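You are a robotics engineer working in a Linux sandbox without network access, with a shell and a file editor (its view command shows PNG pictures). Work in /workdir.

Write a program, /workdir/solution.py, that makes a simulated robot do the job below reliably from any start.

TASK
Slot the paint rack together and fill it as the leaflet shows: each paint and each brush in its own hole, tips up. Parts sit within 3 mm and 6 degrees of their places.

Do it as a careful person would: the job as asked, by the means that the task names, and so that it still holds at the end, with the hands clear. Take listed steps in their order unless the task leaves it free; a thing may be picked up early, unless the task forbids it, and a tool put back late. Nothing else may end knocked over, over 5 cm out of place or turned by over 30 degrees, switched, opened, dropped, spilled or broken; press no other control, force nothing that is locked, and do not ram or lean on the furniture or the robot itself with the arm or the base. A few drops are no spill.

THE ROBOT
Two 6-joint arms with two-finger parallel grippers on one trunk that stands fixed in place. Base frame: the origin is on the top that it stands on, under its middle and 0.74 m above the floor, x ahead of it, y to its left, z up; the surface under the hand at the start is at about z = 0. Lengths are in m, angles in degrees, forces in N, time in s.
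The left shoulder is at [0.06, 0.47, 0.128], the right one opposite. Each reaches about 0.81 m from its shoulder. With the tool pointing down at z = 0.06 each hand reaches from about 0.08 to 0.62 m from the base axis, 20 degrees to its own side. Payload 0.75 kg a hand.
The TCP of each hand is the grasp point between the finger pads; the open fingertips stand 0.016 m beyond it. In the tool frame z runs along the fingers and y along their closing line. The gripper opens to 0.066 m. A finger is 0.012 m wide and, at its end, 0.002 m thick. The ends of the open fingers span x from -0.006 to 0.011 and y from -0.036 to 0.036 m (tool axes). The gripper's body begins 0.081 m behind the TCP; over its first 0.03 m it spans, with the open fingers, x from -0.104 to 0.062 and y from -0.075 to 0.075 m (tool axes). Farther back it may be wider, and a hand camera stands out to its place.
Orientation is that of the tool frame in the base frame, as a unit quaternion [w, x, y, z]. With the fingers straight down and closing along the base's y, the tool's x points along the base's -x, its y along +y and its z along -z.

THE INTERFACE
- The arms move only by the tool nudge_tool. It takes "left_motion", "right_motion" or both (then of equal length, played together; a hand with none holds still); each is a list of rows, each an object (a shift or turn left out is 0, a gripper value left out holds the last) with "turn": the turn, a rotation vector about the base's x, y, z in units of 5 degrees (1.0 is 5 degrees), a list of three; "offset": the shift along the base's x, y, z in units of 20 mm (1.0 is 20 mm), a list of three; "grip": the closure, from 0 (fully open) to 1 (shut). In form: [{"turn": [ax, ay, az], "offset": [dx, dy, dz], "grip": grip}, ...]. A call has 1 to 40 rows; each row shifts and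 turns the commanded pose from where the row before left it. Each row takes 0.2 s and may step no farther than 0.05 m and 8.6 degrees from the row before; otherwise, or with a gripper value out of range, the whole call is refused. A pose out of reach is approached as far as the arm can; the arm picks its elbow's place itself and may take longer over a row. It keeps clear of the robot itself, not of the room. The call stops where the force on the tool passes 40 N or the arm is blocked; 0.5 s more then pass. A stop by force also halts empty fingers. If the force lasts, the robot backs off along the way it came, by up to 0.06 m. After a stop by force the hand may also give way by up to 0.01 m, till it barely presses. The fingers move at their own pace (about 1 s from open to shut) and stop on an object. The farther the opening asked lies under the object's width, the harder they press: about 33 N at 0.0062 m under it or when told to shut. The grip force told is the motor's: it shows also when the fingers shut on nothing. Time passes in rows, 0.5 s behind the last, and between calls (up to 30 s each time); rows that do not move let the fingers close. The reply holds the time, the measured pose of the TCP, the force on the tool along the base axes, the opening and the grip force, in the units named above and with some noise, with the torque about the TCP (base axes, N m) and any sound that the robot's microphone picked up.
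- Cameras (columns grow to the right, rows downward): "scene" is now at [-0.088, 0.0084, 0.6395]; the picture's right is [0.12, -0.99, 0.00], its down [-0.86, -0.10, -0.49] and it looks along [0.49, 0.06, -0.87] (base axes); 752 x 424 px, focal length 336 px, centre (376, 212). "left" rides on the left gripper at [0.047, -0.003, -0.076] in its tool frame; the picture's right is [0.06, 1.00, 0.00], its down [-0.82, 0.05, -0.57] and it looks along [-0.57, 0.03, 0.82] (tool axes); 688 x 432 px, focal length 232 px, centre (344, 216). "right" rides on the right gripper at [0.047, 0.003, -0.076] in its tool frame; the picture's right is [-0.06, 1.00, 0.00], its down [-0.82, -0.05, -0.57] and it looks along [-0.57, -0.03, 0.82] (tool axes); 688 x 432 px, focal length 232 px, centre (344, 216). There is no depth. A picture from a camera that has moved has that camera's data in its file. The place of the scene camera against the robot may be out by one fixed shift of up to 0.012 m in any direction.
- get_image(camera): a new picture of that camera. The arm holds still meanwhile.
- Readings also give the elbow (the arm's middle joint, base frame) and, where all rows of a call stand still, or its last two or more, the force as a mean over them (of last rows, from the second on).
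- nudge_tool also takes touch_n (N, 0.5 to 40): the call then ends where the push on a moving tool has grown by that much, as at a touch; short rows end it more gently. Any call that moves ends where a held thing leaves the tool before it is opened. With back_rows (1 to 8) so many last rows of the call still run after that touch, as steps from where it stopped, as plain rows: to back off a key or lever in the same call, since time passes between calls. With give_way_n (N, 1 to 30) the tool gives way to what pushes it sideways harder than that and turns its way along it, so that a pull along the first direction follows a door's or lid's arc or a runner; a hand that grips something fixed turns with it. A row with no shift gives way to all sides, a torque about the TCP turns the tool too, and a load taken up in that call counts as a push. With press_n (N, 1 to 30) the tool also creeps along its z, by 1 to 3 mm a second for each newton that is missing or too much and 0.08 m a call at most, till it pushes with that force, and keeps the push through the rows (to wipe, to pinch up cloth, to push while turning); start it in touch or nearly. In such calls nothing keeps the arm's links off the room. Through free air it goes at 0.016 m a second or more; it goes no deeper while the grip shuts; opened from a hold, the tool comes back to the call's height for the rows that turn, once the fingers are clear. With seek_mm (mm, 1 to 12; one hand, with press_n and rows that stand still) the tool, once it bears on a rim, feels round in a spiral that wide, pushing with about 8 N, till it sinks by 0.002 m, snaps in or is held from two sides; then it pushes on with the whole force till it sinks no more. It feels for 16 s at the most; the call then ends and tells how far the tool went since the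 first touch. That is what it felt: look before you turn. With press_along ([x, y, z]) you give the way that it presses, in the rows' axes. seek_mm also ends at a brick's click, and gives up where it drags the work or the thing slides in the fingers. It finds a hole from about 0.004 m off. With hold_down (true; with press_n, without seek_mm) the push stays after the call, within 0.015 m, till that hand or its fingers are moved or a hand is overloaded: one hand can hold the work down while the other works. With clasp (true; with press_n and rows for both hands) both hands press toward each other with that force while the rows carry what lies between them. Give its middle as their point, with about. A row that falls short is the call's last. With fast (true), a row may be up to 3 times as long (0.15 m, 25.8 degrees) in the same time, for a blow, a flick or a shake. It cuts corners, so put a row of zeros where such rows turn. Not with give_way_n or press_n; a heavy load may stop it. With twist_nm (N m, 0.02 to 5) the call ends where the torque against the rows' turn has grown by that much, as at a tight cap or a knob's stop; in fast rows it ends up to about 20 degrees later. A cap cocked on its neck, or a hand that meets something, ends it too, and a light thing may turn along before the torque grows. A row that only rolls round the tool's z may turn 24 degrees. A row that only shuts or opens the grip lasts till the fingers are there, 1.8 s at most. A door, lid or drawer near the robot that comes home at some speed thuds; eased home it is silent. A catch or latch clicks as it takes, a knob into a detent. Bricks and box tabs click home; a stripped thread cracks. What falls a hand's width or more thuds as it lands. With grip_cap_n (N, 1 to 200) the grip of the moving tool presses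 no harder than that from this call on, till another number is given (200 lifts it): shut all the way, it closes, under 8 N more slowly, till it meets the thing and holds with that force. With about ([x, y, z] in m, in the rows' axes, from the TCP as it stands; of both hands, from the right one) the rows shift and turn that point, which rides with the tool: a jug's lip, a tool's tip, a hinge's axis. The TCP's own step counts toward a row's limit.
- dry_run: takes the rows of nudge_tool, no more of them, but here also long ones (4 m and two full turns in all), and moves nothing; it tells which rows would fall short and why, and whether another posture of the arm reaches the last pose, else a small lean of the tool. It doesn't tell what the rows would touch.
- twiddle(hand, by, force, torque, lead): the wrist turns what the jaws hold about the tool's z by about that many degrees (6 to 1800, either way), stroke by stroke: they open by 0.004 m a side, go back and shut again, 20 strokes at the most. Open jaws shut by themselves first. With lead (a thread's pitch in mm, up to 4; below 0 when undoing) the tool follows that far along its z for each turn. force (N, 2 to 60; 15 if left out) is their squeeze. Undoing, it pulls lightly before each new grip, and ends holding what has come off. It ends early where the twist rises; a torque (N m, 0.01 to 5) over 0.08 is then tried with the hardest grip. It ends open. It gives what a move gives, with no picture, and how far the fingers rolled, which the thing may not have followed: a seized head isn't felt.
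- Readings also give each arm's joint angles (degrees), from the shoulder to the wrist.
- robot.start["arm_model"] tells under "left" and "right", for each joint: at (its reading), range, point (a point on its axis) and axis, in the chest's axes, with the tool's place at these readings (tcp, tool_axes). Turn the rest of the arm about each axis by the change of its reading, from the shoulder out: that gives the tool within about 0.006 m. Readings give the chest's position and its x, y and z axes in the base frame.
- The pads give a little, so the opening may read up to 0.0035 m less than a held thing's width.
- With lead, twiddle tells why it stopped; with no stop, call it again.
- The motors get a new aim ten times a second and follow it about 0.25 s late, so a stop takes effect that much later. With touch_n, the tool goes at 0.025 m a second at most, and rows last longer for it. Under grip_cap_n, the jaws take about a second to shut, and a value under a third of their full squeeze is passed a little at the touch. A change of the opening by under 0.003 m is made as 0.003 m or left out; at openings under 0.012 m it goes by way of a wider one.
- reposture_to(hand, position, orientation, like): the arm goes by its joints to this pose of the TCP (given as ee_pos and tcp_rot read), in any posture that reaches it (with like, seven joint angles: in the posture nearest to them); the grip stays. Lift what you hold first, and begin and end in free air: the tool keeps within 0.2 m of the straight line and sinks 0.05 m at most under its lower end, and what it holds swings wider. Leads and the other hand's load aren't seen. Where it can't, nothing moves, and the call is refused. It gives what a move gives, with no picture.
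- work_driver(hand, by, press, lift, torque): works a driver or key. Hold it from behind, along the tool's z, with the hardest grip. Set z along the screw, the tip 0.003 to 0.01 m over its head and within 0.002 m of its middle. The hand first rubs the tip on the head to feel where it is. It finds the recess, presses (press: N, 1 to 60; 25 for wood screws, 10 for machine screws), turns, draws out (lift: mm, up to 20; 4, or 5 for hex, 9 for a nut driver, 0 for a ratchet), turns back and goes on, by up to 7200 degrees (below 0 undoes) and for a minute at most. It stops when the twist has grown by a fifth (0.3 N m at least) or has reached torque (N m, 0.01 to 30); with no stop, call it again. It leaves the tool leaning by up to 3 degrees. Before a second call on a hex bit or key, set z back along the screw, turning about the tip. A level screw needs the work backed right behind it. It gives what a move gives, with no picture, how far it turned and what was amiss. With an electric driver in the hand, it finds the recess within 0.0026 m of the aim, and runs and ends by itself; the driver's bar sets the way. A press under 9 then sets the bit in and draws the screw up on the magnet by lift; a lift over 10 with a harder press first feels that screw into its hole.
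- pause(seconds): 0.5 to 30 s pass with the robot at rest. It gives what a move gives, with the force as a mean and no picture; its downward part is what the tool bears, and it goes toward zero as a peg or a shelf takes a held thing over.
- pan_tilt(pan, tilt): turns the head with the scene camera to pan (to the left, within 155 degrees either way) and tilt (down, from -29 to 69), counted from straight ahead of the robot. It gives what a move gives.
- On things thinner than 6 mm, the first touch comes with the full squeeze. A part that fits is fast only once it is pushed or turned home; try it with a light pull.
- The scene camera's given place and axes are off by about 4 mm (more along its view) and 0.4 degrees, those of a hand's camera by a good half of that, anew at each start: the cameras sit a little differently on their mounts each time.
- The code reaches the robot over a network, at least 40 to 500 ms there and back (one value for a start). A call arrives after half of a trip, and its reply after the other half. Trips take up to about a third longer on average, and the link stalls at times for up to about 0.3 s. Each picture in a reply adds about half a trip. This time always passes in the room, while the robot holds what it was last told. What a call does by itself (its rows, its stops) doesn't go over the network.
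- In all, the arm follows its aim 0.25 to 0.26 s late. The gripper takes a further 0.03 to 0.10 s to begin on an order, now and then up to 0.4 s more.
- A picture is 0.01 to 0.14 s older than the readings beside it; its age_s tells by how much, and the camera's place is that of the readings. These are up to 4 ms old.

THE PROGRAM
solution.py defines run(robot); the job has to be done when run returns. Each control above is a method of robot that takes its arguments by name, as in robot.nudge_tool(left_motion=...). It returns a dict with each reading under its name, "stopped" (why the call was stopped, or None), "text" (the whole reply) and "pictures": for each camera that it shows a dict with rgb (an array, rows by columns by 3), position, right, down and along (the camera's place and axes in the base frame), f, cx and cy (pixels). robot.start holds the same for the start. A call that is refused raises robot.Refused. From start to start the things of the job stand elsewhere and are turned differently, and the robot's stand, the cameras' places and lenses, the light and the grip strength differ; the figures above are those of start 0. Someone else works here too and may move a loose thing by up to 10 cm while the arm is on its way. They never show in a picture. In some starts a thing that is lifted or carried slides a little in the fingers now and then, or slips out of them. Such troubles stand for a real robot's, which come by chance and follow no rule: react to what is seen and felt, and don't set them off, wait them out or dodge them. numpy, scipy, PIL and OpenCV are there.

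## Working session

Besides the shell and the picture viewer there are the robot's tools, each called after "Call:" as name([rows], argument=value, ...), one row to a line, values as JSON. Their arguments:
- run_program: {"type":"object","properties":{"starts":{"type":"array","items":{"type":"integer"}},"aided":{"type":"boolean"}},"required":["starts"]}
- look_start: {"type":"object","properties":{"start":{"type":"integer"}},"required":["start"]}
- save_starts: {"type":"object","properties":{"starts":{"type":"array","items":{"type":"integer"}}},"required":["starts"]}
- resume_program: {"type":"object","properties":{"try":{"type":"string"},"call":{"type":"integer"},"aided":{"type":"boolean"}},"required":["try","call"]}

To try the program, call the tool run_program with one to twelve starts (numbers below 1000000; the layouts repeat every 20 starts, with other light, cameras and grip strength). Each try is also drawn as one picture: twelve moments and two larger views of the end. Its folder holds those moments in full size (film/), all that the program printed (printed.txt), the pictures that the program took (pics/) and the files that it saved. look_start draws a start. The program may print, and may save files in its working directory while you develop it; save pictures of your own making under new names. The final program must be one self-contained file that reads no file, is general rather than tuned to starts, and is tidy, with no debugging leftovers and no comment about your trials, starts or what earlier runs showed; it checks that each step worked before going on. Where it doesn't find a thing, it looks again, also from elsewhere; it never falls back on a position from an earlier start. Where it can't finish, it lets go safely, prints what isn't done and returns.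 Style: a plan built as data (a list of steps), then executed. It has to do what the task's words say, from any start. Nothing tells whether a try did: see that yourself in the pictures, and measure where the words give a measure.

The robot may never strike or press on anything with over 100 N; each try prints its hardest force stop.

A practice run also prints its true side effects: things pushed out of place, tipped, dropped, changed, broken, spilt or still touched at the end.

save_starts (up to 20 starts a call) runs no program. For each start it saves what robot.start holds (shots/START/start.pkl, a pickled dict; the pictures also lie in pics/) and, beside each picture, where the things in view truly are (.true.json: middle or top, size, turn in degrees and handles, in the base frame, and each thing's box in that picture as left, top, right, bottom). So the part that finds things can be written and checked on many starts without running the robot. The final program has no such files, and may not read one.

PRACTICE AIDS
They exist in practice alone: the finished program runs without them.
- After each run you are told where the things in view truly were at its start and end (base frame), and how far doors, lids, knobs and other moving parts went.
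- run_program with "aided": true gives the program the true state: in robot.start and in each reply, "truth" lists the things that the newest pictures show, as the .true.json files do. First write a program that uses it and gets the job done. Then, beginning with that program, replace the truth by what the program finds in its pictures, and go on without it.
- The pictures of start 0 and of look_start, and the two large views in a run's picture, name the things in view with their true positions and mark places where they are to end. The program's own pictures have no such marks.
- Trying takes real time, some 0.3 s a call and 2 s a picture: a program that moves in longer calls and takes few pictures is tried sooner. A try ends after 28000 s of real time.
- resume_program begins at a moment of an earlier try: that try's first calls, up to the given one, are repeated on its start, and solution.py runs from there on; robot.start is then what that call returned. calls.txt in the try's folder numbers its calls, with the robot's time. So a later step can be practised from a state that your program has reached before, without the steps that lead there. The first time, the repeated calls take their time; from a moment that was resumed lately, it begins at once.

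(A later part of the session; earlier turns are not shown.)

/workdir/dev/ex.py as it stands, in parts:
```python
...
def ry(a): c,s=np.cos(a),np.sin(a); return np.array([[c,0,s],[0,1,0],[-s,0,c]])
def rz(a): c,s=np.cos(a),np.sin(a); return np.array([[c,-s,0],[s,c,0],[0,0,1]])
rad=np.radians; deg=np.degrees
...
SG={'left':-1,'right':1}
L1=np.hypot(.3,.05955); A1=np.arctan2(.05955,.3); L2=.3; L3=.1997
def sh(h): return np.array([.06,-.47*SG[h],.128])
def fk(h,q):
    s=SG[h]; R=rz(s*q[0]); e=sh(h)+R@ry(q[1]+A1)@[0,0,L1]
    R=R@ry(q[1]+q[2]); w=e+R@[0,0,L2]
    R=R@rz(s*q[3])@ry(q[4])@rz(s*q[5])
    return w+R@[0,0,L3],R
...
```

```bash
cd /workdir; cat > t1.py <<'E'
import sys; sys.path.insert(0,'dev')
from ex import *
import cv2
D=pickle.load(open('runs/005_start7/log.pkl','rb'))
for h,p,R,r in D['moves']:
    if r['stopped'] or (h=='left' and r['left_elbow'][1]>.5): print(r['left_joint angles'],r['left_elbow'],r['left_wrist_force'],bool(r['stopped']))
def rect(P,x0,x1,y0,y1,res,z=0):
    X,Y=np.meshgrid(np.arange(x1,x0,-res),np.arange(y1,y0,-res),indexing='ij')
    W=np.stack([X,Y,0*X+z],-1)-P['position']
    d=W@P['along']; u=W@P['right']/d*P['f']+P['cx']-.5; v=W@P['down']/d*P['f']+P['cy']-.5
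    u[d<0]=-1
    return cv2.remap(P['rgb'],u.astype('f'),v.astype('f'),cv2.INTER_CUBIC)
cv2.imwrite('v/a.jpg',rect(D['log'][-1]['pic'],-.2,.85,-.75,.75,.001)[:,:,::-1],[1,93])
L=D['log']
print(len(L))
a=[L[i]['pic']['rgb'][::-1,::-1] for i in (3,8,20,47,50,60)]
cv2.imwrite('v/b.jpg',np.vstack([np.hstack(a[i:i+2]) for i in (0,2,4)])[:,:,::-1],[1,93])
E
python3 t1.py
```

```text
[32.4, -24.5, 0.0, 105.5, 0.2, 98.3, 32.6] [0.0009, 0.5081, 0.426] [5.2, -4.8, 4.2] False
[57.8, -21.8, 0.0, 125.4, -6.8, 94.9, -34.7] [0.0299, 0.518, 0.4291] [6.4, -9.6, 0.7] False
[30.2, -28.6, 0.0, 132.0, 1.8, 70.9, -1.4] [-0.0191, 0.516, 0.4201] [-4.8, 2.5, -5.2] True
[62.8, -21.6, 0.0, 121.1, -36.6, 89.7, -13.9] [0.035, 0.5191, 0.429] [-0.8, 5.6, -5.6] True
90
```

View /workdir/v/a.jpg

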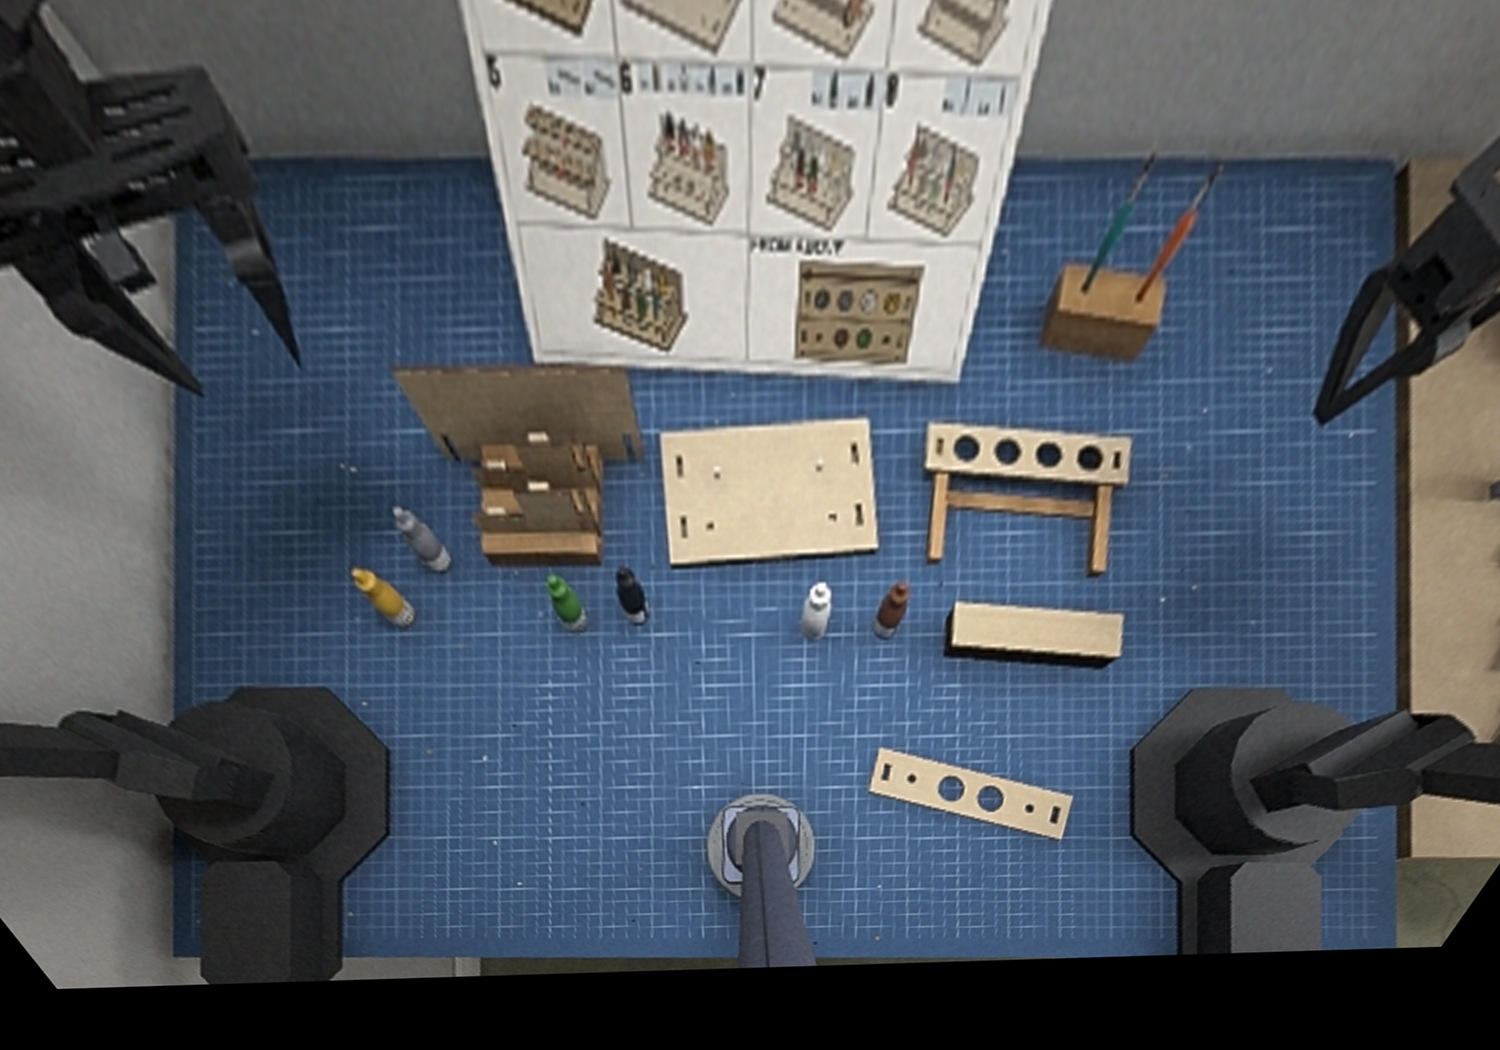

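View /workdir/v/b.jpg

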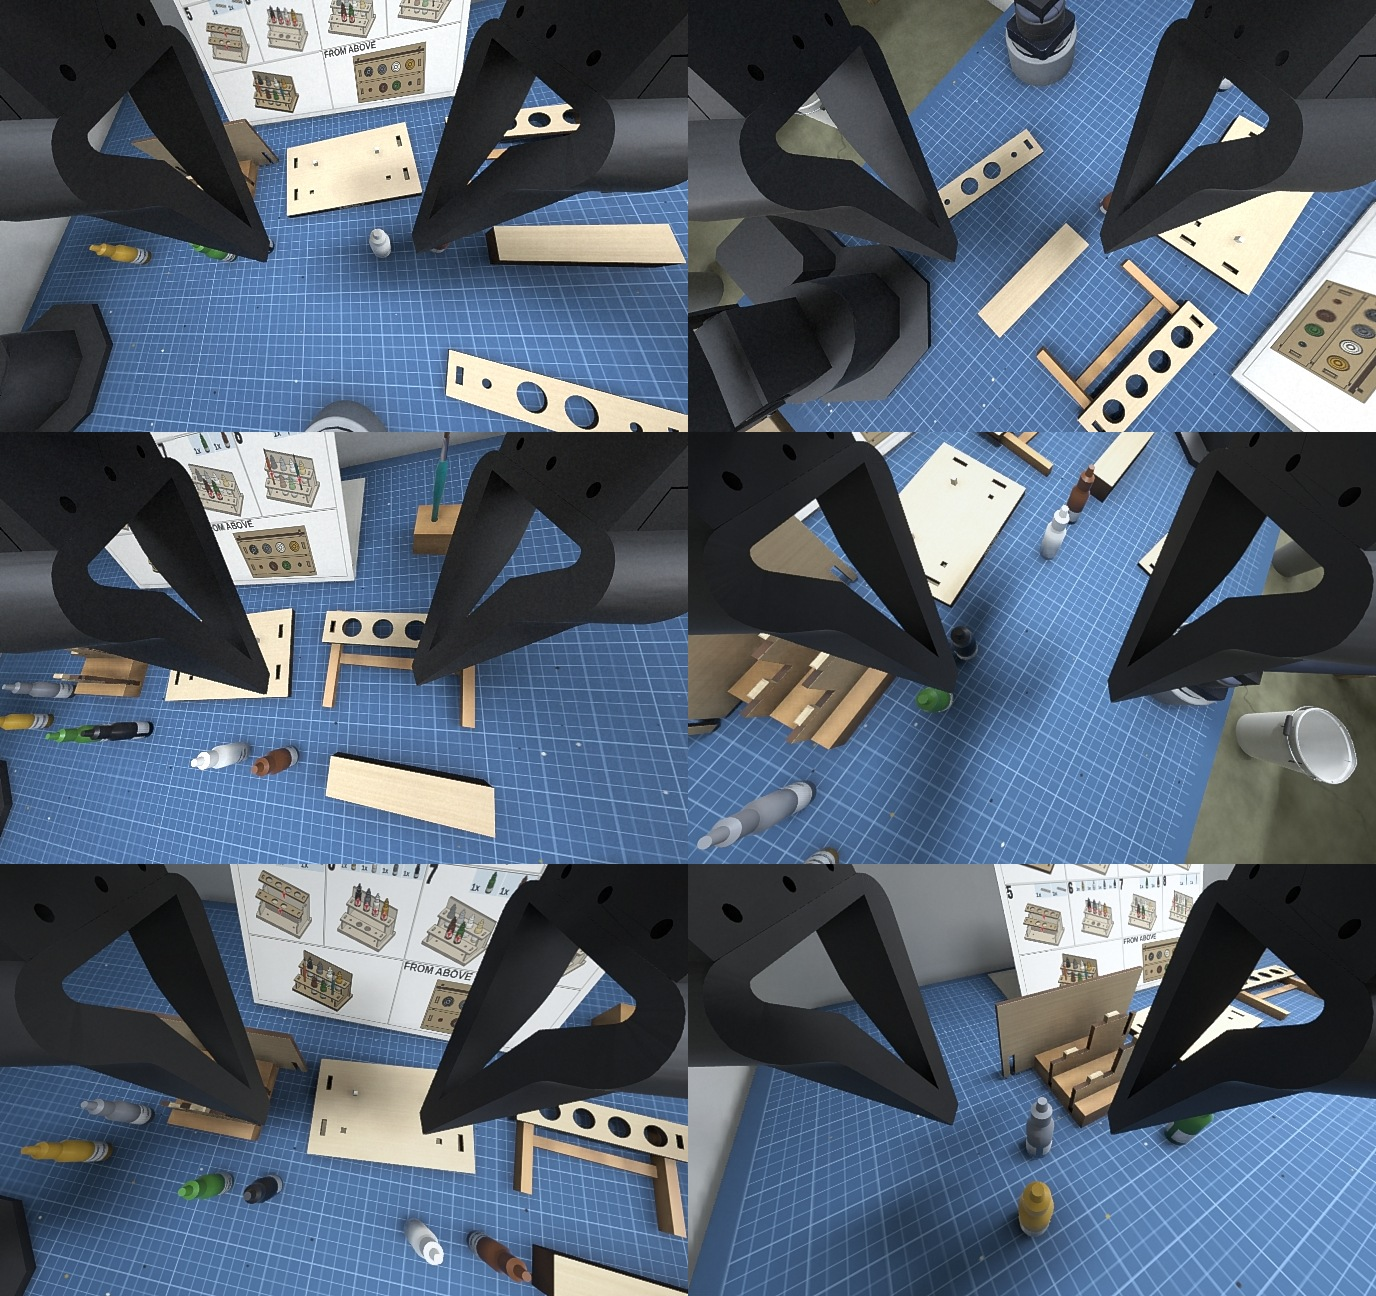

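```bash
cd /workdir
cat > dev/grid.py <<'E'
import numpy as np, cv2
from scipy.spatial.transform import Rotation as Rot
PITCH=np.array([.01,.01])
def rv(w): return Rot.from_rotvec(w).as_matrix()
def mat_mask(rgb):
    g=cv2.GaussianBlur(rgb.astype(np.float32),(0,0),1.0)
    r,gr,b=g[...,0],g[...,1],g[...,2]
    return (b>1.2*r+4)&(gr>1.05*r)&(b>1.04*gr)&(b>35)
def ridges(rgb,sig=1.0):
    m=cv2.erode(mat_mask(rgb).astype(np.uint8),np.ones((5,5),np.uint8),borderValue=0)>0
    g=cv2.GaussianBlur(np.log(rgb.astype(np.float32).sum(2)+20),(0,0),sig)
    k=dict(ddepth=cv2.CV_32F,ksize=3)
    gx,gy=cv2.Sobel(g,dx=1,dy=0,**k)/8,cv2.Sobel(g,dx=0,dy=1,**k)/8
    xx,yy,xy=cv2.Sobel(g,dx=2,dy=0,**k)/4,cv2.Sobel(g,dx=0,dy=2,**k)/4,cv2.Sobel(g,dx=1,dy=1,**k)/4
    half=np.hypot((xx-yy)/2,xy); lam=(xx+yy)/2-half; lam2=lam+2*half
    v,u=np.nonzero(m&(lam<-.004)&(np.abs(lam2)<-.45*lam))
    ang=.5*np.arctan2(-2*xy[v,u],yy[v,u]-xx[v,u]); n=np.stack([np.cos(ang),np.sin(ang)],1)
    t=-(gx[v,u]*n[:,0]+gy[v,u]*n[:,1])/lam[v,u]
    ok=np.abs(t[:,None]*n).max(1)<.55
    return (np.stack([u,v],1)+t[:,None]*n+.5)[ok],n[ok],-lam[v,u][ok]
def fix(P,R,t,verbose=False,full=False):
    """R: camera->mat rotation guess, t position guess"""
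    f=P['f']; uv,n,w=ridges(P['rgb'])
    ray=np.c_[(uv-[P['cx'],P['cy']])/f,np.ones(len(uv))]
    pl=np.c_[n,-(n*ray[:,:2]).sum(1)]
    d=ray@R.T; ok=(d[:,2]<-.35*np.linalg.norm(d,axis=1))&(w>np.percentile(w,30))
    ray,pl,n,w=ray[ok],pl[ok],n[ok],w[ok]
    if len(w)>7000:
        i=np.random.default_rng(0).choice(len(w),7000,replace=False); ray,pl,n,w=ray[i],pl[i],n[i],w[i]
    def ang_err(R):
        out=[]
        for a in (1,0):
            D=R[a]; s=np.linalg.norm(D[:2]-ray[:,:2]*D[2],axis=1)
            out.append((pl@D/s,np.cross(D,pl)/s[:,None]))
        k=(np.abs(out[1][0])<np.abs(out[0][0])).astype(int)
        return k,np.where(k,out[1][0],out[0][0]),np.where(k[:,None],out[1][1],out[0][1])
    for c in (.3,.2,.15,.1,.1,.08,.08):
        k,e,J=ang_err(R); W=1/(1+(e/c)**2)**2
        x=np.linalg.solve((J*W[:,None]).T@J+1e-3*np.eye(3),-(J*W[:,None]).T@e)
        R=R@rv(-x)
    k,e,J=ang_err(R); ok=np.abs(e)<.25
    ray,n,w,k=ray[ok],n[ok],w[ok],k[ok]; I=np.arange(len(k))
    def geo(R,h):
        d=ray@R.T; s=-d[I,k]/d[:,2]
        G=-(R[k,:2]+s[:,None]*R[2,:2])/d[:,2:3]
        return d,s,np.linalg.norm(G,axis=1)*h/f
    d,s,mpp=geo(R,t[2]); p=PITCH[k]
    near=(p/mpp>4.5)
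    xy=-d[:,:2]/d[:,2:]*t[2]; c0=np.median(xy[near],0); dist=np.linalg.norm(xy-c0,axis=1)
    sel=near&(dist<np.percentile(dist[near],60))
    hs=t[2]*np.exp(np.arange(-.2,.2,.004))
    Z=[np.exp(2j*np.pi*np.outer(hs,s[sel&(k==a)])/PITCH[a]).sum(1) for a in (0,1)]
    b=np.argmax(np.abs(Z[0])+np.abs(Z[1])); t0=t; t=t.copy(); t[2]=hs[b]
    for a in (0,1):
        x=-np.angle(Z[a][b])/2/np.pi*PITCH[a]; t[a]=x+np.round((t[a]-x)/PITCH[a])*PITCH[a]
    coh=(abs(Z[0][b])+abs(Z[1][b]))/sel.sum(); Rc=R
    for pc,c in ((50,2),(60,1.5),(75,1),(90,.8),(100,.6),(100,.5),(100,.5)):
        d,s,mpp=geo(R,t[2]); X=t[k]+t[2]*s; idx=np.round(X/p); e=(X-idx*p)/mpp
        g=np.zeros((len(k),3)); g[I,k]=1; g[:,2]=s
        J=np.c_[g,np.cross(d,g)*(-t[2]/d[:,2:3])]/mpp[:,None]
        W=near*(dist<=np.percentile(dist[near],pc))/(1+(e/c)**2)**2
        H=(J*W[:,None]).T@J; x=np.linalg.solve(H,-(J*W[:,None]).T@e); t=t+x[:3]; R=rv(x[3:])@R
    good=near&(np.abs(e)<.6); maj=[]
    for a in (0,1):
        m=good&(k==a); st=np.array([np.mean(np.log(w[m&(idx%5==j)])) if (m&(idx%5==j)).any() else -9 for j in range(5)])
        j=int(np.argmax(st)); maj.append(round(float(st[j]-np.sort(st)[-2]),2))
        t[a]-=j*PITCH[a]; t[a]+=np.round((t0[a]-t[a])/(5*PITCH[a]))*5*PITCH[a]
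    info=dict(n=int(good.sum()),frac=round(good.sum()/near.sum(),2),coh=round(coh,2),rms=round(float(np.std(e[good])),3),maj=maj,coarse=round(np.degrees(Rot.from_matrix(R@Rc.T).magnitude()),2))
    if full: info.update(ray=ray[good],k=k[good],e=e[good],nn=n[good])
    return R,t,info
def given(P):
    U,_,V=np.linalg.svd(np.array([P['right'],P['down'],P['along']]).T); return U@V,np.array(P['position'],float)
E
cat > t1.py <<'E'
import sys; sys.path.insert(0,'dev')
from ex import *
from grid import *
np.set_printoptions(suppress=True,linewidth=200,legacy='1.25')
D=pickle.load(open('runs/005_start7/log.pkl','rb'))
t0=time.time()
for l in D['log'][::4]+D['log'][-1:]:
    R0,p0=given(l['pic']); R,t,info=fix(l['pic'],R0,p0)
    print(l['cam'][0],np.round((t-p0)*1000,1),np.round(Rot.from_matrix(R@R0.T).as_rotvec(degrees=True),2),*info.values())
print(time.time()-t0)
E
python3 t1.py
```

```text
r [ -8.1   1.1 -47.1] [-0.54  6.39 -0.32] 1334 0.2 0.21 0.341 [0.04, 0.08] 1.59
r [  8.9 -10.8 -55.4] [-1.59  2.82  4.27] 1425 0.21 0.2 0.337 [0.16, 0.03] 0.57
r [ -5.3   8.3 -63. ] [-0.96  5.19  0.6 ] 2542 0.38 0.23 0.327 [0.09, 0.02] 1.61
r [ -9.   19.  -42.4] [ 4.97  8.94 -0.42] 1298 0.2 0.27 0.313 [0.07, 0.05] 0.29
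r [ 12.8  20.1 -59.8] [-4.04 -1.17  2.22] 1504 0.24 0.26 0.333 [0.08, 0.04] 2.26
r [-10.6  10.1 -50.6] [-2.31  5.29  2.12] 1501 0.22 0.27 0.309 [0.04, 0.09] 1.42
r [ 21.6  -7.2 -39.3] [2.72 4.44 0.12] 1307 0.19 0.38 0.34 [0.1, 0.05] 0.66
r [  2.9   5.2 -45.2] [-5.38  6.19  0.96] 1904 0.28 0.4 0.326 [0.11, 0.01] 1.34
r [-12.9   7.5 -42.8] [ 0.94  4.27 -1.43] 1060 0.16 0.18 0.345 [0.05, 0.04] 0.34
r [  3.   24.9 -48.2] [2.42 1.11 1.89] 6549 0.97 0.44 0.228 [0.01, 0.05] 1.64
r [ -9.2  18.7 -52.3] [0.43 6.39 1.55] 1194 0.22 0.28 0.32 [0.22, 0.02] 1.08
l [ -1.2 -18.3 -47.4] [ 1.95 -4.35 -2.81] 1378 0.21 0.19 0.323 [0.02, 0.25] 4.11
l [10.3  7.8 -4.3] [-0.46 -0.61 -1.89] 2810 0.45 0.23 0.164 [0.34, 0.06] 1.41
l [-17.1 -12.2 -69.2] [-1.21 -0.93 -1.15] 5885 0.97 0.43 0.219 [0.04, 0.09] 8.01
l [-12.1  23.8 -52.5] [-1.11 -0.82 -1.53] 5963 0.96 0.31 0.236 [0.0, 0.03] 2.39
l [-11.8  -4.4 -42.2] [-3.6  -0.25 -1.38] 1269 0.2 0.35 0.31 [0.01, 0.08] 0.87
l [-23.3  20.8 -46.7] [ 3.18 -4.51 -3.62] 1424 0.22 0.29 0.333 [0.03, 0.07] 2.08
l [  4.7   7.7 -43.8] [-1.91  3.24 -2.2 ] 1991 0.29 0.43 0.328 [0.06, 0.01] 0.91
l [-20.1 -12.8 -59.6] [ 0.14 -1.11 -1.64] 6493 0.96 0.38 0.257 [0.05, 0.0] 7.52
l [ 20.7   8.8 -46.4] [ 3.61 -1.93 -2.69] 1130 0.18 0.15 0.33 [0.01, 0.04] 2.55
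l [ 18.1 -10.2 -55.6] [-2.26  1.89  0.82] 1263 0.19 0.16 0.329 [0.0, 0.05] 0.63
l [ -4.2   4.  -55.6] [-0.51 -0.22 -3.05] 1047 0.15 0.13 0.339 [0.03, 0.04] 0.67
l [  7.3 -22.2 -51.5] [ 2.67 -2.38 -3.1 ] 1477 0.23 0.19 0.325 [0.04, 0.09] 3.88
s [ -4.6  -6.1 -98.9] [-2.65  8.96 -1.04] 931 0.29 0.16 0.335 [0.01, 0.02] 2.79
1.191056728363037
```

```bash
cd /workdir; sed -i 's/^PITCH=.*/PITCH=np.array([.0125,.0125]); MJ=4/; s/idx%5==j/idx%MJ==j/g; s/for j in range(5)/for j in range(MJ)/; s/(5\*PITCH\[a\]))\*5\*PITCH/(MJ*PITCH[a]))*MJ*PITCH/' dev/grid.py; python3 t1.py; python3 -c "
import pickle,cv2
D=pickle.load(open('runs/005_start7/log.pkl','rb'))
cv2.imwrite('v/a.png',cv2.resize(D['log'][36]['pic']['rgb'][:200,150:550,::-1],None,fx=3,fy=3,interpolation=cv2.INTER_CUBIC))"
```

```text
r [-12.5  -7.1  -4.5] [-0.55  3.69  0.69] 6452 0.97 0.68 0.234 [0.36, 0.31] 1.57
r [-23.3  11.6 -12.5] [-1.34  2.53  4.09] 1620 0.24 0.43 0.321 [0.43, 0.18] 0.73
r [-8.2 -9.6 -3.8] [-2.68  3.51  0.86] 6528 0.97 0.72 0.206 [0.4, 0.39] 1.1
r [23.7 21.5 28. ] [ 4.99  8.96 -0.43] 1282 0.19 0.27 0.309 [0.15, 0.27] 0.31
r [ 16.4 -22.   -3.3] [-5.31 -0.18  2.17] 1810 0.28 0.5 0.314 [0.35, 0.26] 1.6
r [-7.6  4.3 -8.7] [-1.07  4.75  2.22] 1773 0.26 0.38 0.328 [0.38, 0.2] 1.88
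r [ -8.5 -16.4  11.5] [2.72 4.48 0.09] 1286 0.19 0.38 0.342 [0.27, 0.19] 0.66
r [-5.9 -1.4 -3.3] [-5.04  4.25  0.76] 2193 0.32 0.46 0.333 [0.35, 0.23] 2.07
r [-17.2  -7.1  10.1] [ 0.93  4.3  -1.43] 1030 0.15 0.18 0.339 [0.01, 0.01] 0.34
r [-19.1  -6.1   4.1] [2.42 1.11 1.89] 6549 0.97 0.48 0.228 [0.46, 0.35] 1.64
r [ -7.4 -13.3  -4. ] [-0.81  3.32  2.49] 5713 0.96 0.56 0.224 [0.36, 0.39] 2.51
l [-18.5 -10.2  -6. ] [-1.09 -0.8  -1.42] 6456 0.98 0.42 0.224 [0.34, 0.3] 2.6
l [-20.  -12.3  -4.4] [-0.47 -0.64 -1.89] 6333 0.97 0.87 0.218 [0.35, 0.27] 1.44
l [-18.4  -9.4  -5.6] [-1.22 -0.93 -1.15] 6129 0.97 0.5 0.218 [0.31, 0.34] 8.01
l [-17.9  -9.9  -4.7] [-1.11 -0.83 -1.53] 6126 0.96 0.9 0.235 [0.33, 0.32] 2.39
l [-13.6   0.8   2.3] [-3.24 -0.04 -1.33] 1305 0.2 0.35 0.314 [0.38, 0.23] 1.03
l [15.9 13.5 13.5] [ 3.08 -4.47 -3.51] 1450 0.22 0.29 0.333 [0.3, 0.18] 2.01
l [-7.6 -1.   5.3] [-1.91  3.24 -2.2 ] 1999 0.29 0.43 0.329 [0.4, 0.03] 0.91
l [-22.6 -10.9  -6. ] [ 0.14 -1.11 -1.64] 6493 0.96 0.38 0.257 [0.39, 0.27] 7.52
l [-21.1 -10.4  -6. ] [ 0.08 -1.56 -1.49] 6146 0.93 0.4 0.242 [0.18, 0.28] 3.07
l [-13.9   9.8  -9.3] [-3.25  0.58  0.48] 1517 0.23 0.26 0.324 [0.38, 0.07] 1.64
l [22.7 -7.6  3.8] [-0.02 -0.33 -3.02] 1010 0.15 0.18 0.341 [0.11, 0.04] 0.17
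l [-19.  -12.6  -4.7] [ 0.02 -0.73 -1.96] 6400 0.97 0.49 0.248 [0.3, 0.28] 5.41
s [ -2.4 -13.9 -13.1] [ 1.42  9.77 -0.13] 1973 0.35 0.18 0.345 [0.28, 0.28] 1.72
1.2959790229797363
```

View /workdir/v/a.png

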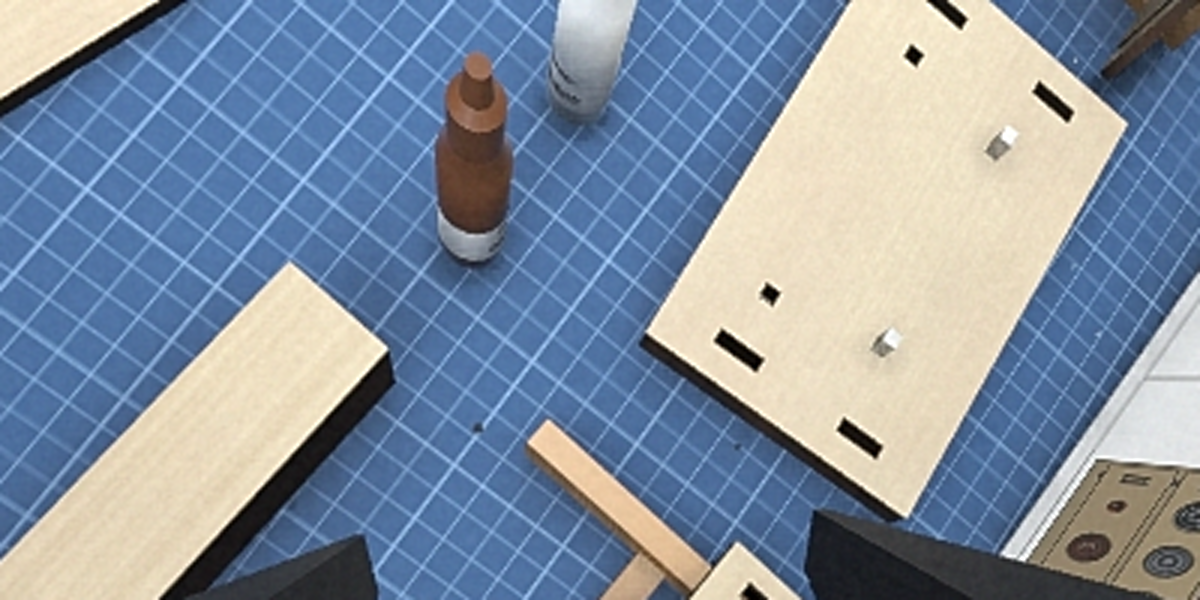

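```bash
cd /workdir; python3 - <<'E'
s=open('dev/grid.py').read()
a=s.index('def fix('); b=s.index('def given(')
new='''def fix(P,R0,t0,full=False,free_pitch=False):
    f=P['f']; uv,n,w=ridges(P['rgb'])
    ray=np.c_[(uv-[P['cx'],P['cy']])/f,np.ones(len(uv))]
    d=ray@R0.T; N=np.c_[n,-(n*ray[:,:2]).sum(1)]@R0.T
    k=(np.abs(N[:,1])>np.abs(N[:,0])).astype(int); I=np.arange(len(k))
    dz=np.minimum(d[:,2],-1e-3); s=-d[I,k]/dz
    mpp=np.linalg.norm(R0[k,:2]+s[:,None]*R0[2,:2],axis=1)/-dz*t0[2]/f
    ok=(PITCH[k]/mpp>4.5)&(np.abs(N[I,1-k])<.45*np.abs(N[I,k]))
    ok&=w>.35*np.percentile(w[ok],75)
    i=np.flatnonzero(ok)
    if len(i)>7000: i=np.random.default_rng(0).choice(i,7000,replace=False)
    ray,w,k,mpp,n=ray[i],w[i],k[i],mpp[i],n[i]; I=np.arange(len(k)); p=PITCH[k]
    xy=t0[:2]-d[i,:2]/d[i,2:]*t0[2]
    cand=xy[::max(1,len(k)//150)]; D=np.linalg.norm(cand[:,None]-xy,axis=2)<.035
    score=np.minimum(D@((k==0)*np.sqrt(mpp)),D@((k==1)*np.sqrt(mpp)))
    for attempt in range(4):
        c0=cand[np.argmax(score)]; score[np.linalg.norm(cand-c0,axis=1)<.04]*=.1
        dist=np.linalg.norm(xy-c0,axis=1); sel=dist<.035; idx=np.zeros(len(k)); W=np.zeros(len(k)); coh=1
        st=np.arange(-.24,.25,.02)
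        for a in (0,1):
            m=sel&(k==a); q=(xy[m]-c0)/PITCH[a]
            Z=np.exp(2j*np.pi*np.outer(1+st,q[:,a]))@np.exp(2j*np.pi*np.outer(q[:,1-a],st))
            u,v=np.unravel_index(np.argmax(np.abs(Z)),Z.shape); ph=np.angle(Z[u,v])/2/np.pi
            x=(1+st[u])*q[:,a]+st[v]*q[:,1-a]-ph; coh=min(coh,abs(Z[u,v])/max(m.sum(),1))
            idx[m]=np.round(x)+np.round(c0[a]/PITCH[a]+ph); W[m]=np.abs(x-np.round(x))<.15
        R,t=R0,t0.copy(); ratio=0
        for it,(rr,c) in enumerate(((0,0),(0,0),(.045,1),(.06,1),(.085,1),(.12,1),(.18,1),(.3,.8),(2,.6),(2,.5),(2,.5))):
            d=ray@R.T; s=-d[I,k]/d[:,2]; X=t[k]+t[2]*s; p=PITCH[k]*(1+ratio*k)
            if rr: idx=np.round(X/p)
            e=(X-idx*p)/mpp
            if rr: W=(dist<rr)/(1+(e/c)**2)**2
            g=np.zeros((len(k),3)); g[I,k]=1; g[:,2]=s
            J=np.c_[g,np.cross(d,g)*(-t[2]/d[:,2:3]),-idx*p*k]/mpp[:,None]
            pr=np.r_[[1/.03**2]*2,1/.01**2,[1/.08**2]*3,1 if free_pitch and it>7 else 1e15]; x0=np.r_[t-t0,Rot.from_matrix(R@R0.T).as_rotvec(),0]
            H=(J*W[:,None]).T@J+np.diag(pr); x=np.linalg.solve(H,-(J*W[:,None]).T@e-pr*x0); t=t+x[:3]; R=rv(x[3:6])@R; ratio+=x[6]
        good=np.abs(e)<.7
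        if good.mean()>.6: break
    maj=[]
    for a in (0,1):
        m=good&(k==a); st=np.array([np.mean(np.log(w[m&(idx%MJ==j)])) if (m&(idx%MJ==j)).any() else -9 for j in range(MJ)])
        j=int(np.argmax(st)); maj.append(round(float(st[j]-np.sort(st)[-2]),2))
        t[a]-=j*PITCH[a]; t[a]+=np.round((t0[a]-t[a])/(MJ*PITCH[a]))*MJ*PITCH[a]
    info=dict(n=int(good.sum()),frac=round(good.mean(),2),coh=round(coh,2),rms=round(float(np.std(e[good])),3),maj=maj,att=attempt,ratio=round(ratio,4))
    if full: info.update(ray=ray[good],k=k[good],e=e[good],nn=n[good],idx=idx[good],mpp=mpp[good])
    return R,t,info
'''
open('dev/grid.py','w').write(s[:a]+new+s[b:])
E
sed -i "s/R0,p0)$/R0,p0+[-.012,-.008,0],free_pitch=True)/" t1.py; python3 t1.py
```

```text
r [-12.6  -7.3  -4.5] [-0.55  3.68  0.69] 6773 0.97 0.99 0.241 [0.46, 0.43] 0 0.0003
r [-19.1 -12.1   3.6] [2.93 2.02 2.5 ] 6851 0.98 0.98 0.247 [0.42, 0.4] 0 -0.0001
r [-8.2 -9.7 -3.8] [-2.68  3.5   0.86] 6779 0.97 0.98 0.21 [0.51, 0.5] 0 0.0002
r [-19.3 -11.9   0.4] [0.66 3.69 2.24] 6912 0.99 0.99 0.224 [0.48, 0.44] 0 0.0002
r [-13.5 -11.2  -3.4] [1.79 3.35 2.37] 6787 0.97 0.99 0.267 [0.42, 0.41] 0 0.001
r [-18.5 -10.8   1.8] [1.92 2.5  2.27] 6862 0.98 0.98 0.245 [0.44, 0.4] 0 0.0001
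r [-16.1 -10.4   2.4] [0.66 3.64 1.36] 6791 0.97 0.98 0.242 [0.5, 0.43] 0 0.0002
r [ -9.2 -13.5   0.8] [-2.32  3.51  0.88] 6754 0.96 0.98 0.244 [0.43, 0.44] 0 0.0006
r [-13.8 -10.5   5.1] [1.1  4.32 0.96] 6802 0.97 0.99 0.242 [0.51, 0.44] 0 0.0003
r [-19.2  -6.1   4.1] [2.41 1.11 1.89] 6763 0.97 0.99 0.243 [0.51, 0.46] 0 0.0003
r [ -7.3 -13.2  -4. ] [-0.81  3.33  2.5 ] 6672 0.95 0.99 0.248 [0.47, 0.46] 0 0.0001
l [-18.5 -10.   -6.1] [-1.12 -0.79 -1.43] 6832 0.98 0.99 0.224 [0.41, 0.44] 0 0.0007
l [-19.8 -12.4  -4.3] [-0.46 -0.61 -1.9 ] 6729 0.96 0.98 0.232 [0.48, 0.46] 0 0.0002
l [-18.5  -9.4  -5.6] [-1.21 -0.94 -1.15] 6772 0.97 0.99 0.227 [0.41, 0.39] 0 -0.0007
l [-18.   -9.8  -4.6] [-1.12 -0.84 -1.52] 6649 0.95 0.99 0.245 [0.38, 0.38] 0 0.0002
l [-18.1 -11.6  -4.8] [ 0.19 -1.24 -1.76] 6657 0.95 0.99 0.262 [0.42, 0.4] 0 0.0003
l [-19.1 -10.2  -6.3] [-0.89 -0.74 -1.51] 6890 0.98 0.99 0.224 [0.42, 0.4] 0 0.0006
l [-22.9  -9.7  -5.1] [-0.31 -0.67 -1.72] 6860 0.98 0.99 0.26 [0.44, 0.41] 0 0.0001
l [-22.3 -11.   -5.9] [ 0.17 -1.04 -1.63] 6786 0.97 0.97 0.266 [0.46, 0.43] 0 0.0004
l [-21.  -10.7  -6. ] [ 0.09 -1.55 -1.49] 6720 0.96 0.99 0.27 [0.36, 0.39] 0 -0.0005
l [-23.5 -11.6  -6.9] [-0.18 -1.01 -1.38] 6882 0.98 1.0 0.232 [0.45, 0.47] 0 -0.0001
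l [-24.1 -11.5  -7.1] [-0.26 -1.21 -1.09] 6877 0.98 0.99 0.215 [0.54, 0.49] 0 -0.0002
l [-19.  -12.6  -4.6] [ 0.01 -0.72 -1.96] 6808 0.97 0.99 0.254 [0.46, 0.4] 0 0.0002
s [-13.    3.  -12.1] [ 0.01 -0.18  0.04] 6829 0.98 0.97 0.254 [0.34, 0.43] 0 -0.0
1.358076572418213
```

```bash
cd /workdir; cat > t2.py <<'E'
import sys; sys.path.insert(0,'dev')
from ex import *
from grid import *
np.set_printoptions(suppress=True,linewidth=200,legacy='1.25')
for s in range(20):
    d=pickle.load(open(f'shots/{s}/start.pkl','rb')); o=[]
    for c in ('scene','left','right'):
        P=d['pictures'][c]
        R0,p0=given(P)
        try: R,t,info=fix(P,R0,p0,free_pitch=True)
        except Exception as e: o.append('fail'); continue
        o.append(f"{np.round((t-p0)*1000).astype(int)} {np.round(Rot.from_matrix(R@R0.T).as_rotvec(degrees=True),1)} {info['n']} {info['frac']} {min(info['maj'])}"+(f" {info['ratio']}" if c=='scene' else ''))
    print(s,' | '.join(o))
E
python3 t2.py
```

```text
0 [-8 -4 -5] [ 0.1 -0.1 -0.1] 6854 0.98 0.37 -0.0001 | [-14  -1   1] [ 0.2  3.  -1.8] 6815 0.97 0.36 | [24 -3 -2] [ 3.4  1.  -2.2] 6867 0.98 0.41
1 [-17   9  -5] [-0.1  0.1 -0.1] 6791 0.97 0.24 -0.0008 | [-20  -6  -1] [-1.2  1.5  2.5] 6866 0.98 0.39 | [-14 -15   2] [1.2 3.8 5.4] 6792 0.97 0.35
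2 [ -8 -13 -15] [ 0.4 -0.  -0. ] 6798 0.98 0.42 -0.0005 | [-17  -7  -4] [ 2.2 -0.9  0.4] 6829 0.98 0.43 | [-23 -10  -5] [-0.3  1.1  4.8] 6800 0.97 0.4
3 [-11 -12 -12] [-0.  -0.  -0.1] 6680 0.97 0.43 -0.0009 | [-16  -6  -7] [0.  1.  1.5] 6729 0.96 0.41 | [-18  -7   0] [ 0.7  2.8 -1.5] 6805 0.97 0.39
4 [-12 -17 -15] [ 0.   0.1 -0.1] 6849 0.98 0.43 -0.0006 | [-15  -9  -1] [ 1.9  1.9 -0.7] 6816 0.97 0.45 | [-16  -9  -6] [-1.9  0.6  1.7] 6765 0.97 0.4
5 [-19   3 -14] [-0.1  0.  -0. ] 6839 0.98 0.39 -0.0007 | [-21  -2  -2] [-3.   1.9  0.9] 6798 0.97 0.44 | [-21  -6  -6] [ 2.1  1.2 -1.1] 6777 0.97 0.42
6 [-19 -14 -13] [ 0.1 -0.3  0.2] 6803 0.97 0.43 -0.0008 | [-22 -15  -7] [-1.4 -2.3  0.8] 6767 0.97 0.42 | [-19  -1  -4] [ 0.1  0.4 -0.9] 6855 0.98 0.38
7 [-13   3 -12] [ 0.  -0.1  0. ] 6833 0.98 0.35 -0.0001 | [-21  -9  -6] [-0.2 -1.1 -1.6] 6839 0.98 0.43 | [-19 -14  -1] [-0.3  3.2  2.3] 6803 0.97 0.38
8 [ -8  -6 -10] [0.2 0.3 0.1] 6857 0.98 0.41 -0.0004 | [ 25 -12  -4] [-1.  -0.6  1.1] 6912 0.99 0.4 | [-23   3  -3] [ 3.   0.6 -5.1] 6842 0.98 0.42
9 [ -6   4 -11] [-0.   0.5 -0.1] 6817 0.97 0.43 -0.0005 | [-24  -8   1] [-4.9  1.9  2.3] 6796 0.97 0.41 | [24 -5 -8] [ 1.8 -1.2  1.6] 6898 0.99 0.43
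10 [-17  -1 -13] [-0.2  0.2 -0.1] 6836 0.98 0.39 -0.0008 | [-21  -6   2] [-1.5  1.5  0.1] 6819 0.97 0.41 | [-20  -3 -11] [-1.9 -3.   2.8] 6660 0.95 0.39
11 [ 25   0 -10] [-0.1 -0.2  0.1] 6889 0.98 0.33 0.0001 | [-20  -4  -4] [-0.2  1.4 -1.7] 6867 0.98 0.44 | [-21  -2  -5] [-0.6 -0.8  1.1] 6773 0.97 0.4
12 [ -8   3 -14] [ 0.1  0.2 -0.1] 6867 0.98 0.4 0.0001 | [-20  -7  -2] [ 0.5  0.3 -0.2] 6904 0.99 0.38 | [-15  -5  -4] [-0.8  2.  -3.3] 6748 0.96 0.41
13 [-6 -7 -3] [-0.2 -0.1 -0.1] 6871 0.98 0.37 0.0001 | [-14  -4  -5] [ 1.7  1.2 -4.6] 6871 0.98 0.44 | [25 -3 -6] [3.3 0.7 0.7] 6827 0.98 0.41
14 [-23  -4 -16] [-0.1  0.1 -0.2] 6828 0.98 0.43 -0.0005 | [22 -9 -5] [-1.8 -2.2 -1.9] 6769 0.97 0.39 | [-15  -5  -5] [ 0.3  2.  -5.2] 6787 0.97 0.4
15 [-23 -12 -15] [0.  0.2 0.1] 6889 0.98 0.28 -0.0005 | [-14  -4  -4] [-0.1  2.3 -1.1] 6826 0.98 0.4 | [-21  -1  -6] [-0.7 -3.   1. ] 6685 0.96 0.43
16 [-20  -1  -7] [-0.1 -0.1 -0. ] 6791 0.97 0.4 0.0001 | [-16   1   1] [-4.1  5.1 -0.1] 6791 0.97 0.4 | [21 -1 -7] [-1.5 -3.9 -0.1] 6775 0.97 0.39
17 [  0 -13 -15] [-0.2  0.1  0.4] 6832 0.98 0.34 0.0 | [-21 -14  -9] [ 1.9 -2.3  0.1] 6774 0.97 0.37 | [-23  -2  -2] [ 3.   1.1 -1.4] 6639 0.95 0.4
18 [-19 -18 -15] [ 0.3 -0.1  0.3] 6870 0.98 0.32 0.0 | [-20 -10   1] [-1.   1.3  1.9] 6875 0.98 0.42 | [-19  -6  -4] [-0.6  0.3 -1.3] 6650 0.95 0.39
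19 [-23 -12  -7] [-0.2 -0.6 -0.4] 6853 0.98 0.36 -0.0001 | [-21 -12 -10] [-1.6 -1.1 -0.7] 6722 0.96 0.37 | [-16  -4  -4] [-2.   0.2 -4.5] 6721 0.96 0.37
```

```bash
cd /workdir; sed -i 's/^PITCH=.*/PITCH=np.array([.0127,.0127]); MJ=4/' dev/grid.py; cat > dev/calib.py <<'E'
import sys; sys.path.insert(0,'/workdir/dev')
from ex import *
from grid import *
from scipy.optimize import least_squares
np.set_printoptions(suppress=True,linewidth=200,legacy='1.25')
def ikk(h,p,R):
    s=SG[h]; w=p-R[:,2]*L3-sh(h); az=np.arctan2(w[1],w[0]); r=np.hypot(w[0],w[1]); d=np.hypot(r,w[2])
    a=np.arccos(min(1,(L1**2+d*d-L2**2)/(2*L1*d))); b=np.arccos(min(1,(L2**2+d*d-L1**2)/(2*L2*d))); t=np.arctan2(r,w[2])
    q1=t-a-A1; q2=t+b-q1
    M=(rz(az)@ry(q1+q2)).T@R
    q4=np.arccos(np.clip(M[2,2],-1,1)); q3=np.arctan2(M[1,2],M[0,2]); q5=np.arctan2(M[2,1],-M[2,0])
    return np.array([s*az,q1,q2,s*q3,q4,s*q5])
def load(run):
    D=pickle.load(open(f'/workdir/runs/{run}/log.pkl','rb'))
    for l in D['log']:
        R0,p0=given(l['pic'])
        try: l['R'],l['t'],l['info']=fix(l['pic'],R0,p0+[-.015,-.007,0])
        except Exception as e: l['R'],l['t'],l['info']=R0,p0,dict(frac=0,n=0)
    D['mount']={}
    for h in SG:
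        m=D['start']['arm_model'][h]; p,R=fk(h,rad(np.delete(m['at'],2))); C,c=given(D['start']['pictures'][h])
        D['mount'][h]=(R.T@C,R.T@(c-p))
    for l in D['log']:
        h=l['cam']
        if h in SG:
            C,c=given(l['pic']); M,m=D['mount'][h]; R=C@M.T; l['q']=ikk(h,c-R@m,R); l['qc']=ikk(h,*l['cmd'][h])
    return D
E
cat > t2.py <<'E'
from dev.calib import *
import matplotlib; matplotlib.use('Agg'); import matplotlib.pyplot as plt
D=load('005_start7')
fig,ax=plt.subplots(2,6,figsize=(20,7))
for hi,h in enumerate(SG):
    L=[l for l in D['log'] if l['cam']==h and l['info']['frac']>.8]; M,m=D['mount'][h]
    def res(x):
        o=[]
        for l in L:
            q=l['q']
            p,R=fk(h,q+x[3:9]); C=R@rv(x[12:15])@M; c=p+R@(m+x[9:12])+x[:3]
            o+=[*(c-l['t']*(1+x[15]))*1000,*Rot.from_matrix(C@l['R'].T).as_rotvec()*200]
        return np.r_[o,x[:3]*20,x[9:12]*300,x[12:15]*200]
    s=least_squares(res,np.zeros(16)); x=s.x
    print(h,len(L),'base',np.round(x[:3]*1000,1),'off',np.round(deg(x[3:9]),2),'mount',np.round(x[9:12]*1000,1),np.round(deg(x[12:15]),2),x[15],np.round(s.fun[:6*len(L)].reshape(-1,6).std(0),2))
    dq=[]
    for l in L:
        R=l['R']@M.T@rv(x[12:15]).T; p=l['t']*(1+x[15])-x[:3]-R@(m+x[9:12]); dq.append(deg(ikk(h,p,R)-l['q']))
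    dq=np.array(dq); Q=deg([l['q'] for l in L]); dr=np.sign(np.diff(Q,axis=0,prepend=Q[:1]))
    for j in range(6): ax[hi,j].scatter(Q[:,j],dq[:,j],c=dr[:,j],cmap='coolwarm')
plt.tight_layout(); plt.savefig('v/a.png',dpi=80)
E
python3 t2.py
```

```text
Traceback (most recent call last):
  File "/workdir/t2.py", line 2, in <module>
    import matplotlib; matplotlib.use('Agg'); import matplotlib.pyplot as plt
    ^^^^^^^^^^^^^^^^^
ModuleNotFoundError: No module named 'matplotlib'
```

```bash
cd /workdir; cat > dev/plot.py <<'E'
import numpy as np,cv2
def panel(x,y,c=None,title='',size=(270,250)):
    im=np.full((size[1],size[0],3),255,np.uint8); x=np.array(x,float); y=np.array(y,float)
    X=(x-x.min())/(np.ptp(x)+1e-9)*(size[0]-50)+42; Y=size[1]-25-(y-y.min())/(np.ptp(y)+1e-9)*(size[1]-45)
    for i in range(len(x)): cv2.circle(im,(int(X[i]),int(Y[i])),2,(0,0,220) if c is not None and c[i]>0 else (220,0,0),-1)
    T=lambda s,p: cv2.putText(im,s,p,0,.38,(0,0,0),1,cv2.LINE_AA)
    T(f'{y.max():.2f}',(0,22)); T(f'{y.min():.2f}',(0,size[1]-25)); T(f'{x.min():.1f}',(35,size[1]-6)); T(f'{x.max():.1f}',(size[0]-40,size[1]-6)); T(title,(100,12))
    return im
def save(rows,f='/workdir/v/a.png'): cv2.imwrite(f,np.vstack([np.hstack(r) for r in rows]))
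E
python3 - <<'E'
s=open('/workdir/t2.py').read()
s=s.replace("import matplotlib; matplotlib.use('Agg'); import matplotlib.pyplot as plt","from dev.plot import *; rows=[]").replace("fig,ax=plt.subplots(2,6,figsize=(20,7))\n","")
s=s[:s.index("    for j in range(6): ax")]+"    rows.append([panel(Q[:,j],dq[:,j],dr[:,j],f'{h} {j}') for j in range(6)])\nsave(rows)\n"
open('/workdir/t2.py','w').write(s)
E
python3 t2.py; which gcc g++ cc; pip list 2>/dev/null | head -30
```

```text
left 45 base [-17.7  -6.8   0.1] off [ 0.15 -0.13  0.13 -0.61 -1.04 -1.48] mount [ 0.  -0.1  0.3] [0.03 0.04 0.  ] 0.00044492864612471415 [0.2  0.18 0.38 0.34 0.15 0.09]
right 44 base [-8.5 -7.4 -1.3] off [-0.8  -0.03  0.22  2.21  2.11 -2.86] mount [ 4.9 -0.8 -2.3] [-0.05  0.03  0.01] -0.0012890733869996233 [0.2  0.21 0.61 0.45 0.18 0.15]which: no gcc in (/usr/local/sbin:/usr/local/bin:/usr/sbin:/usr/bin:/sbin:/bin)
which: no g++ in (/usr/local/sbin:/usr/local/bin:/usr/sbin:/usr/bin:/sbin:/bin)
which: no cc in (/usr/local/sbin:/usr/local/bin:/usr/sbin:/usr/bin:/sbin:/bin)
```

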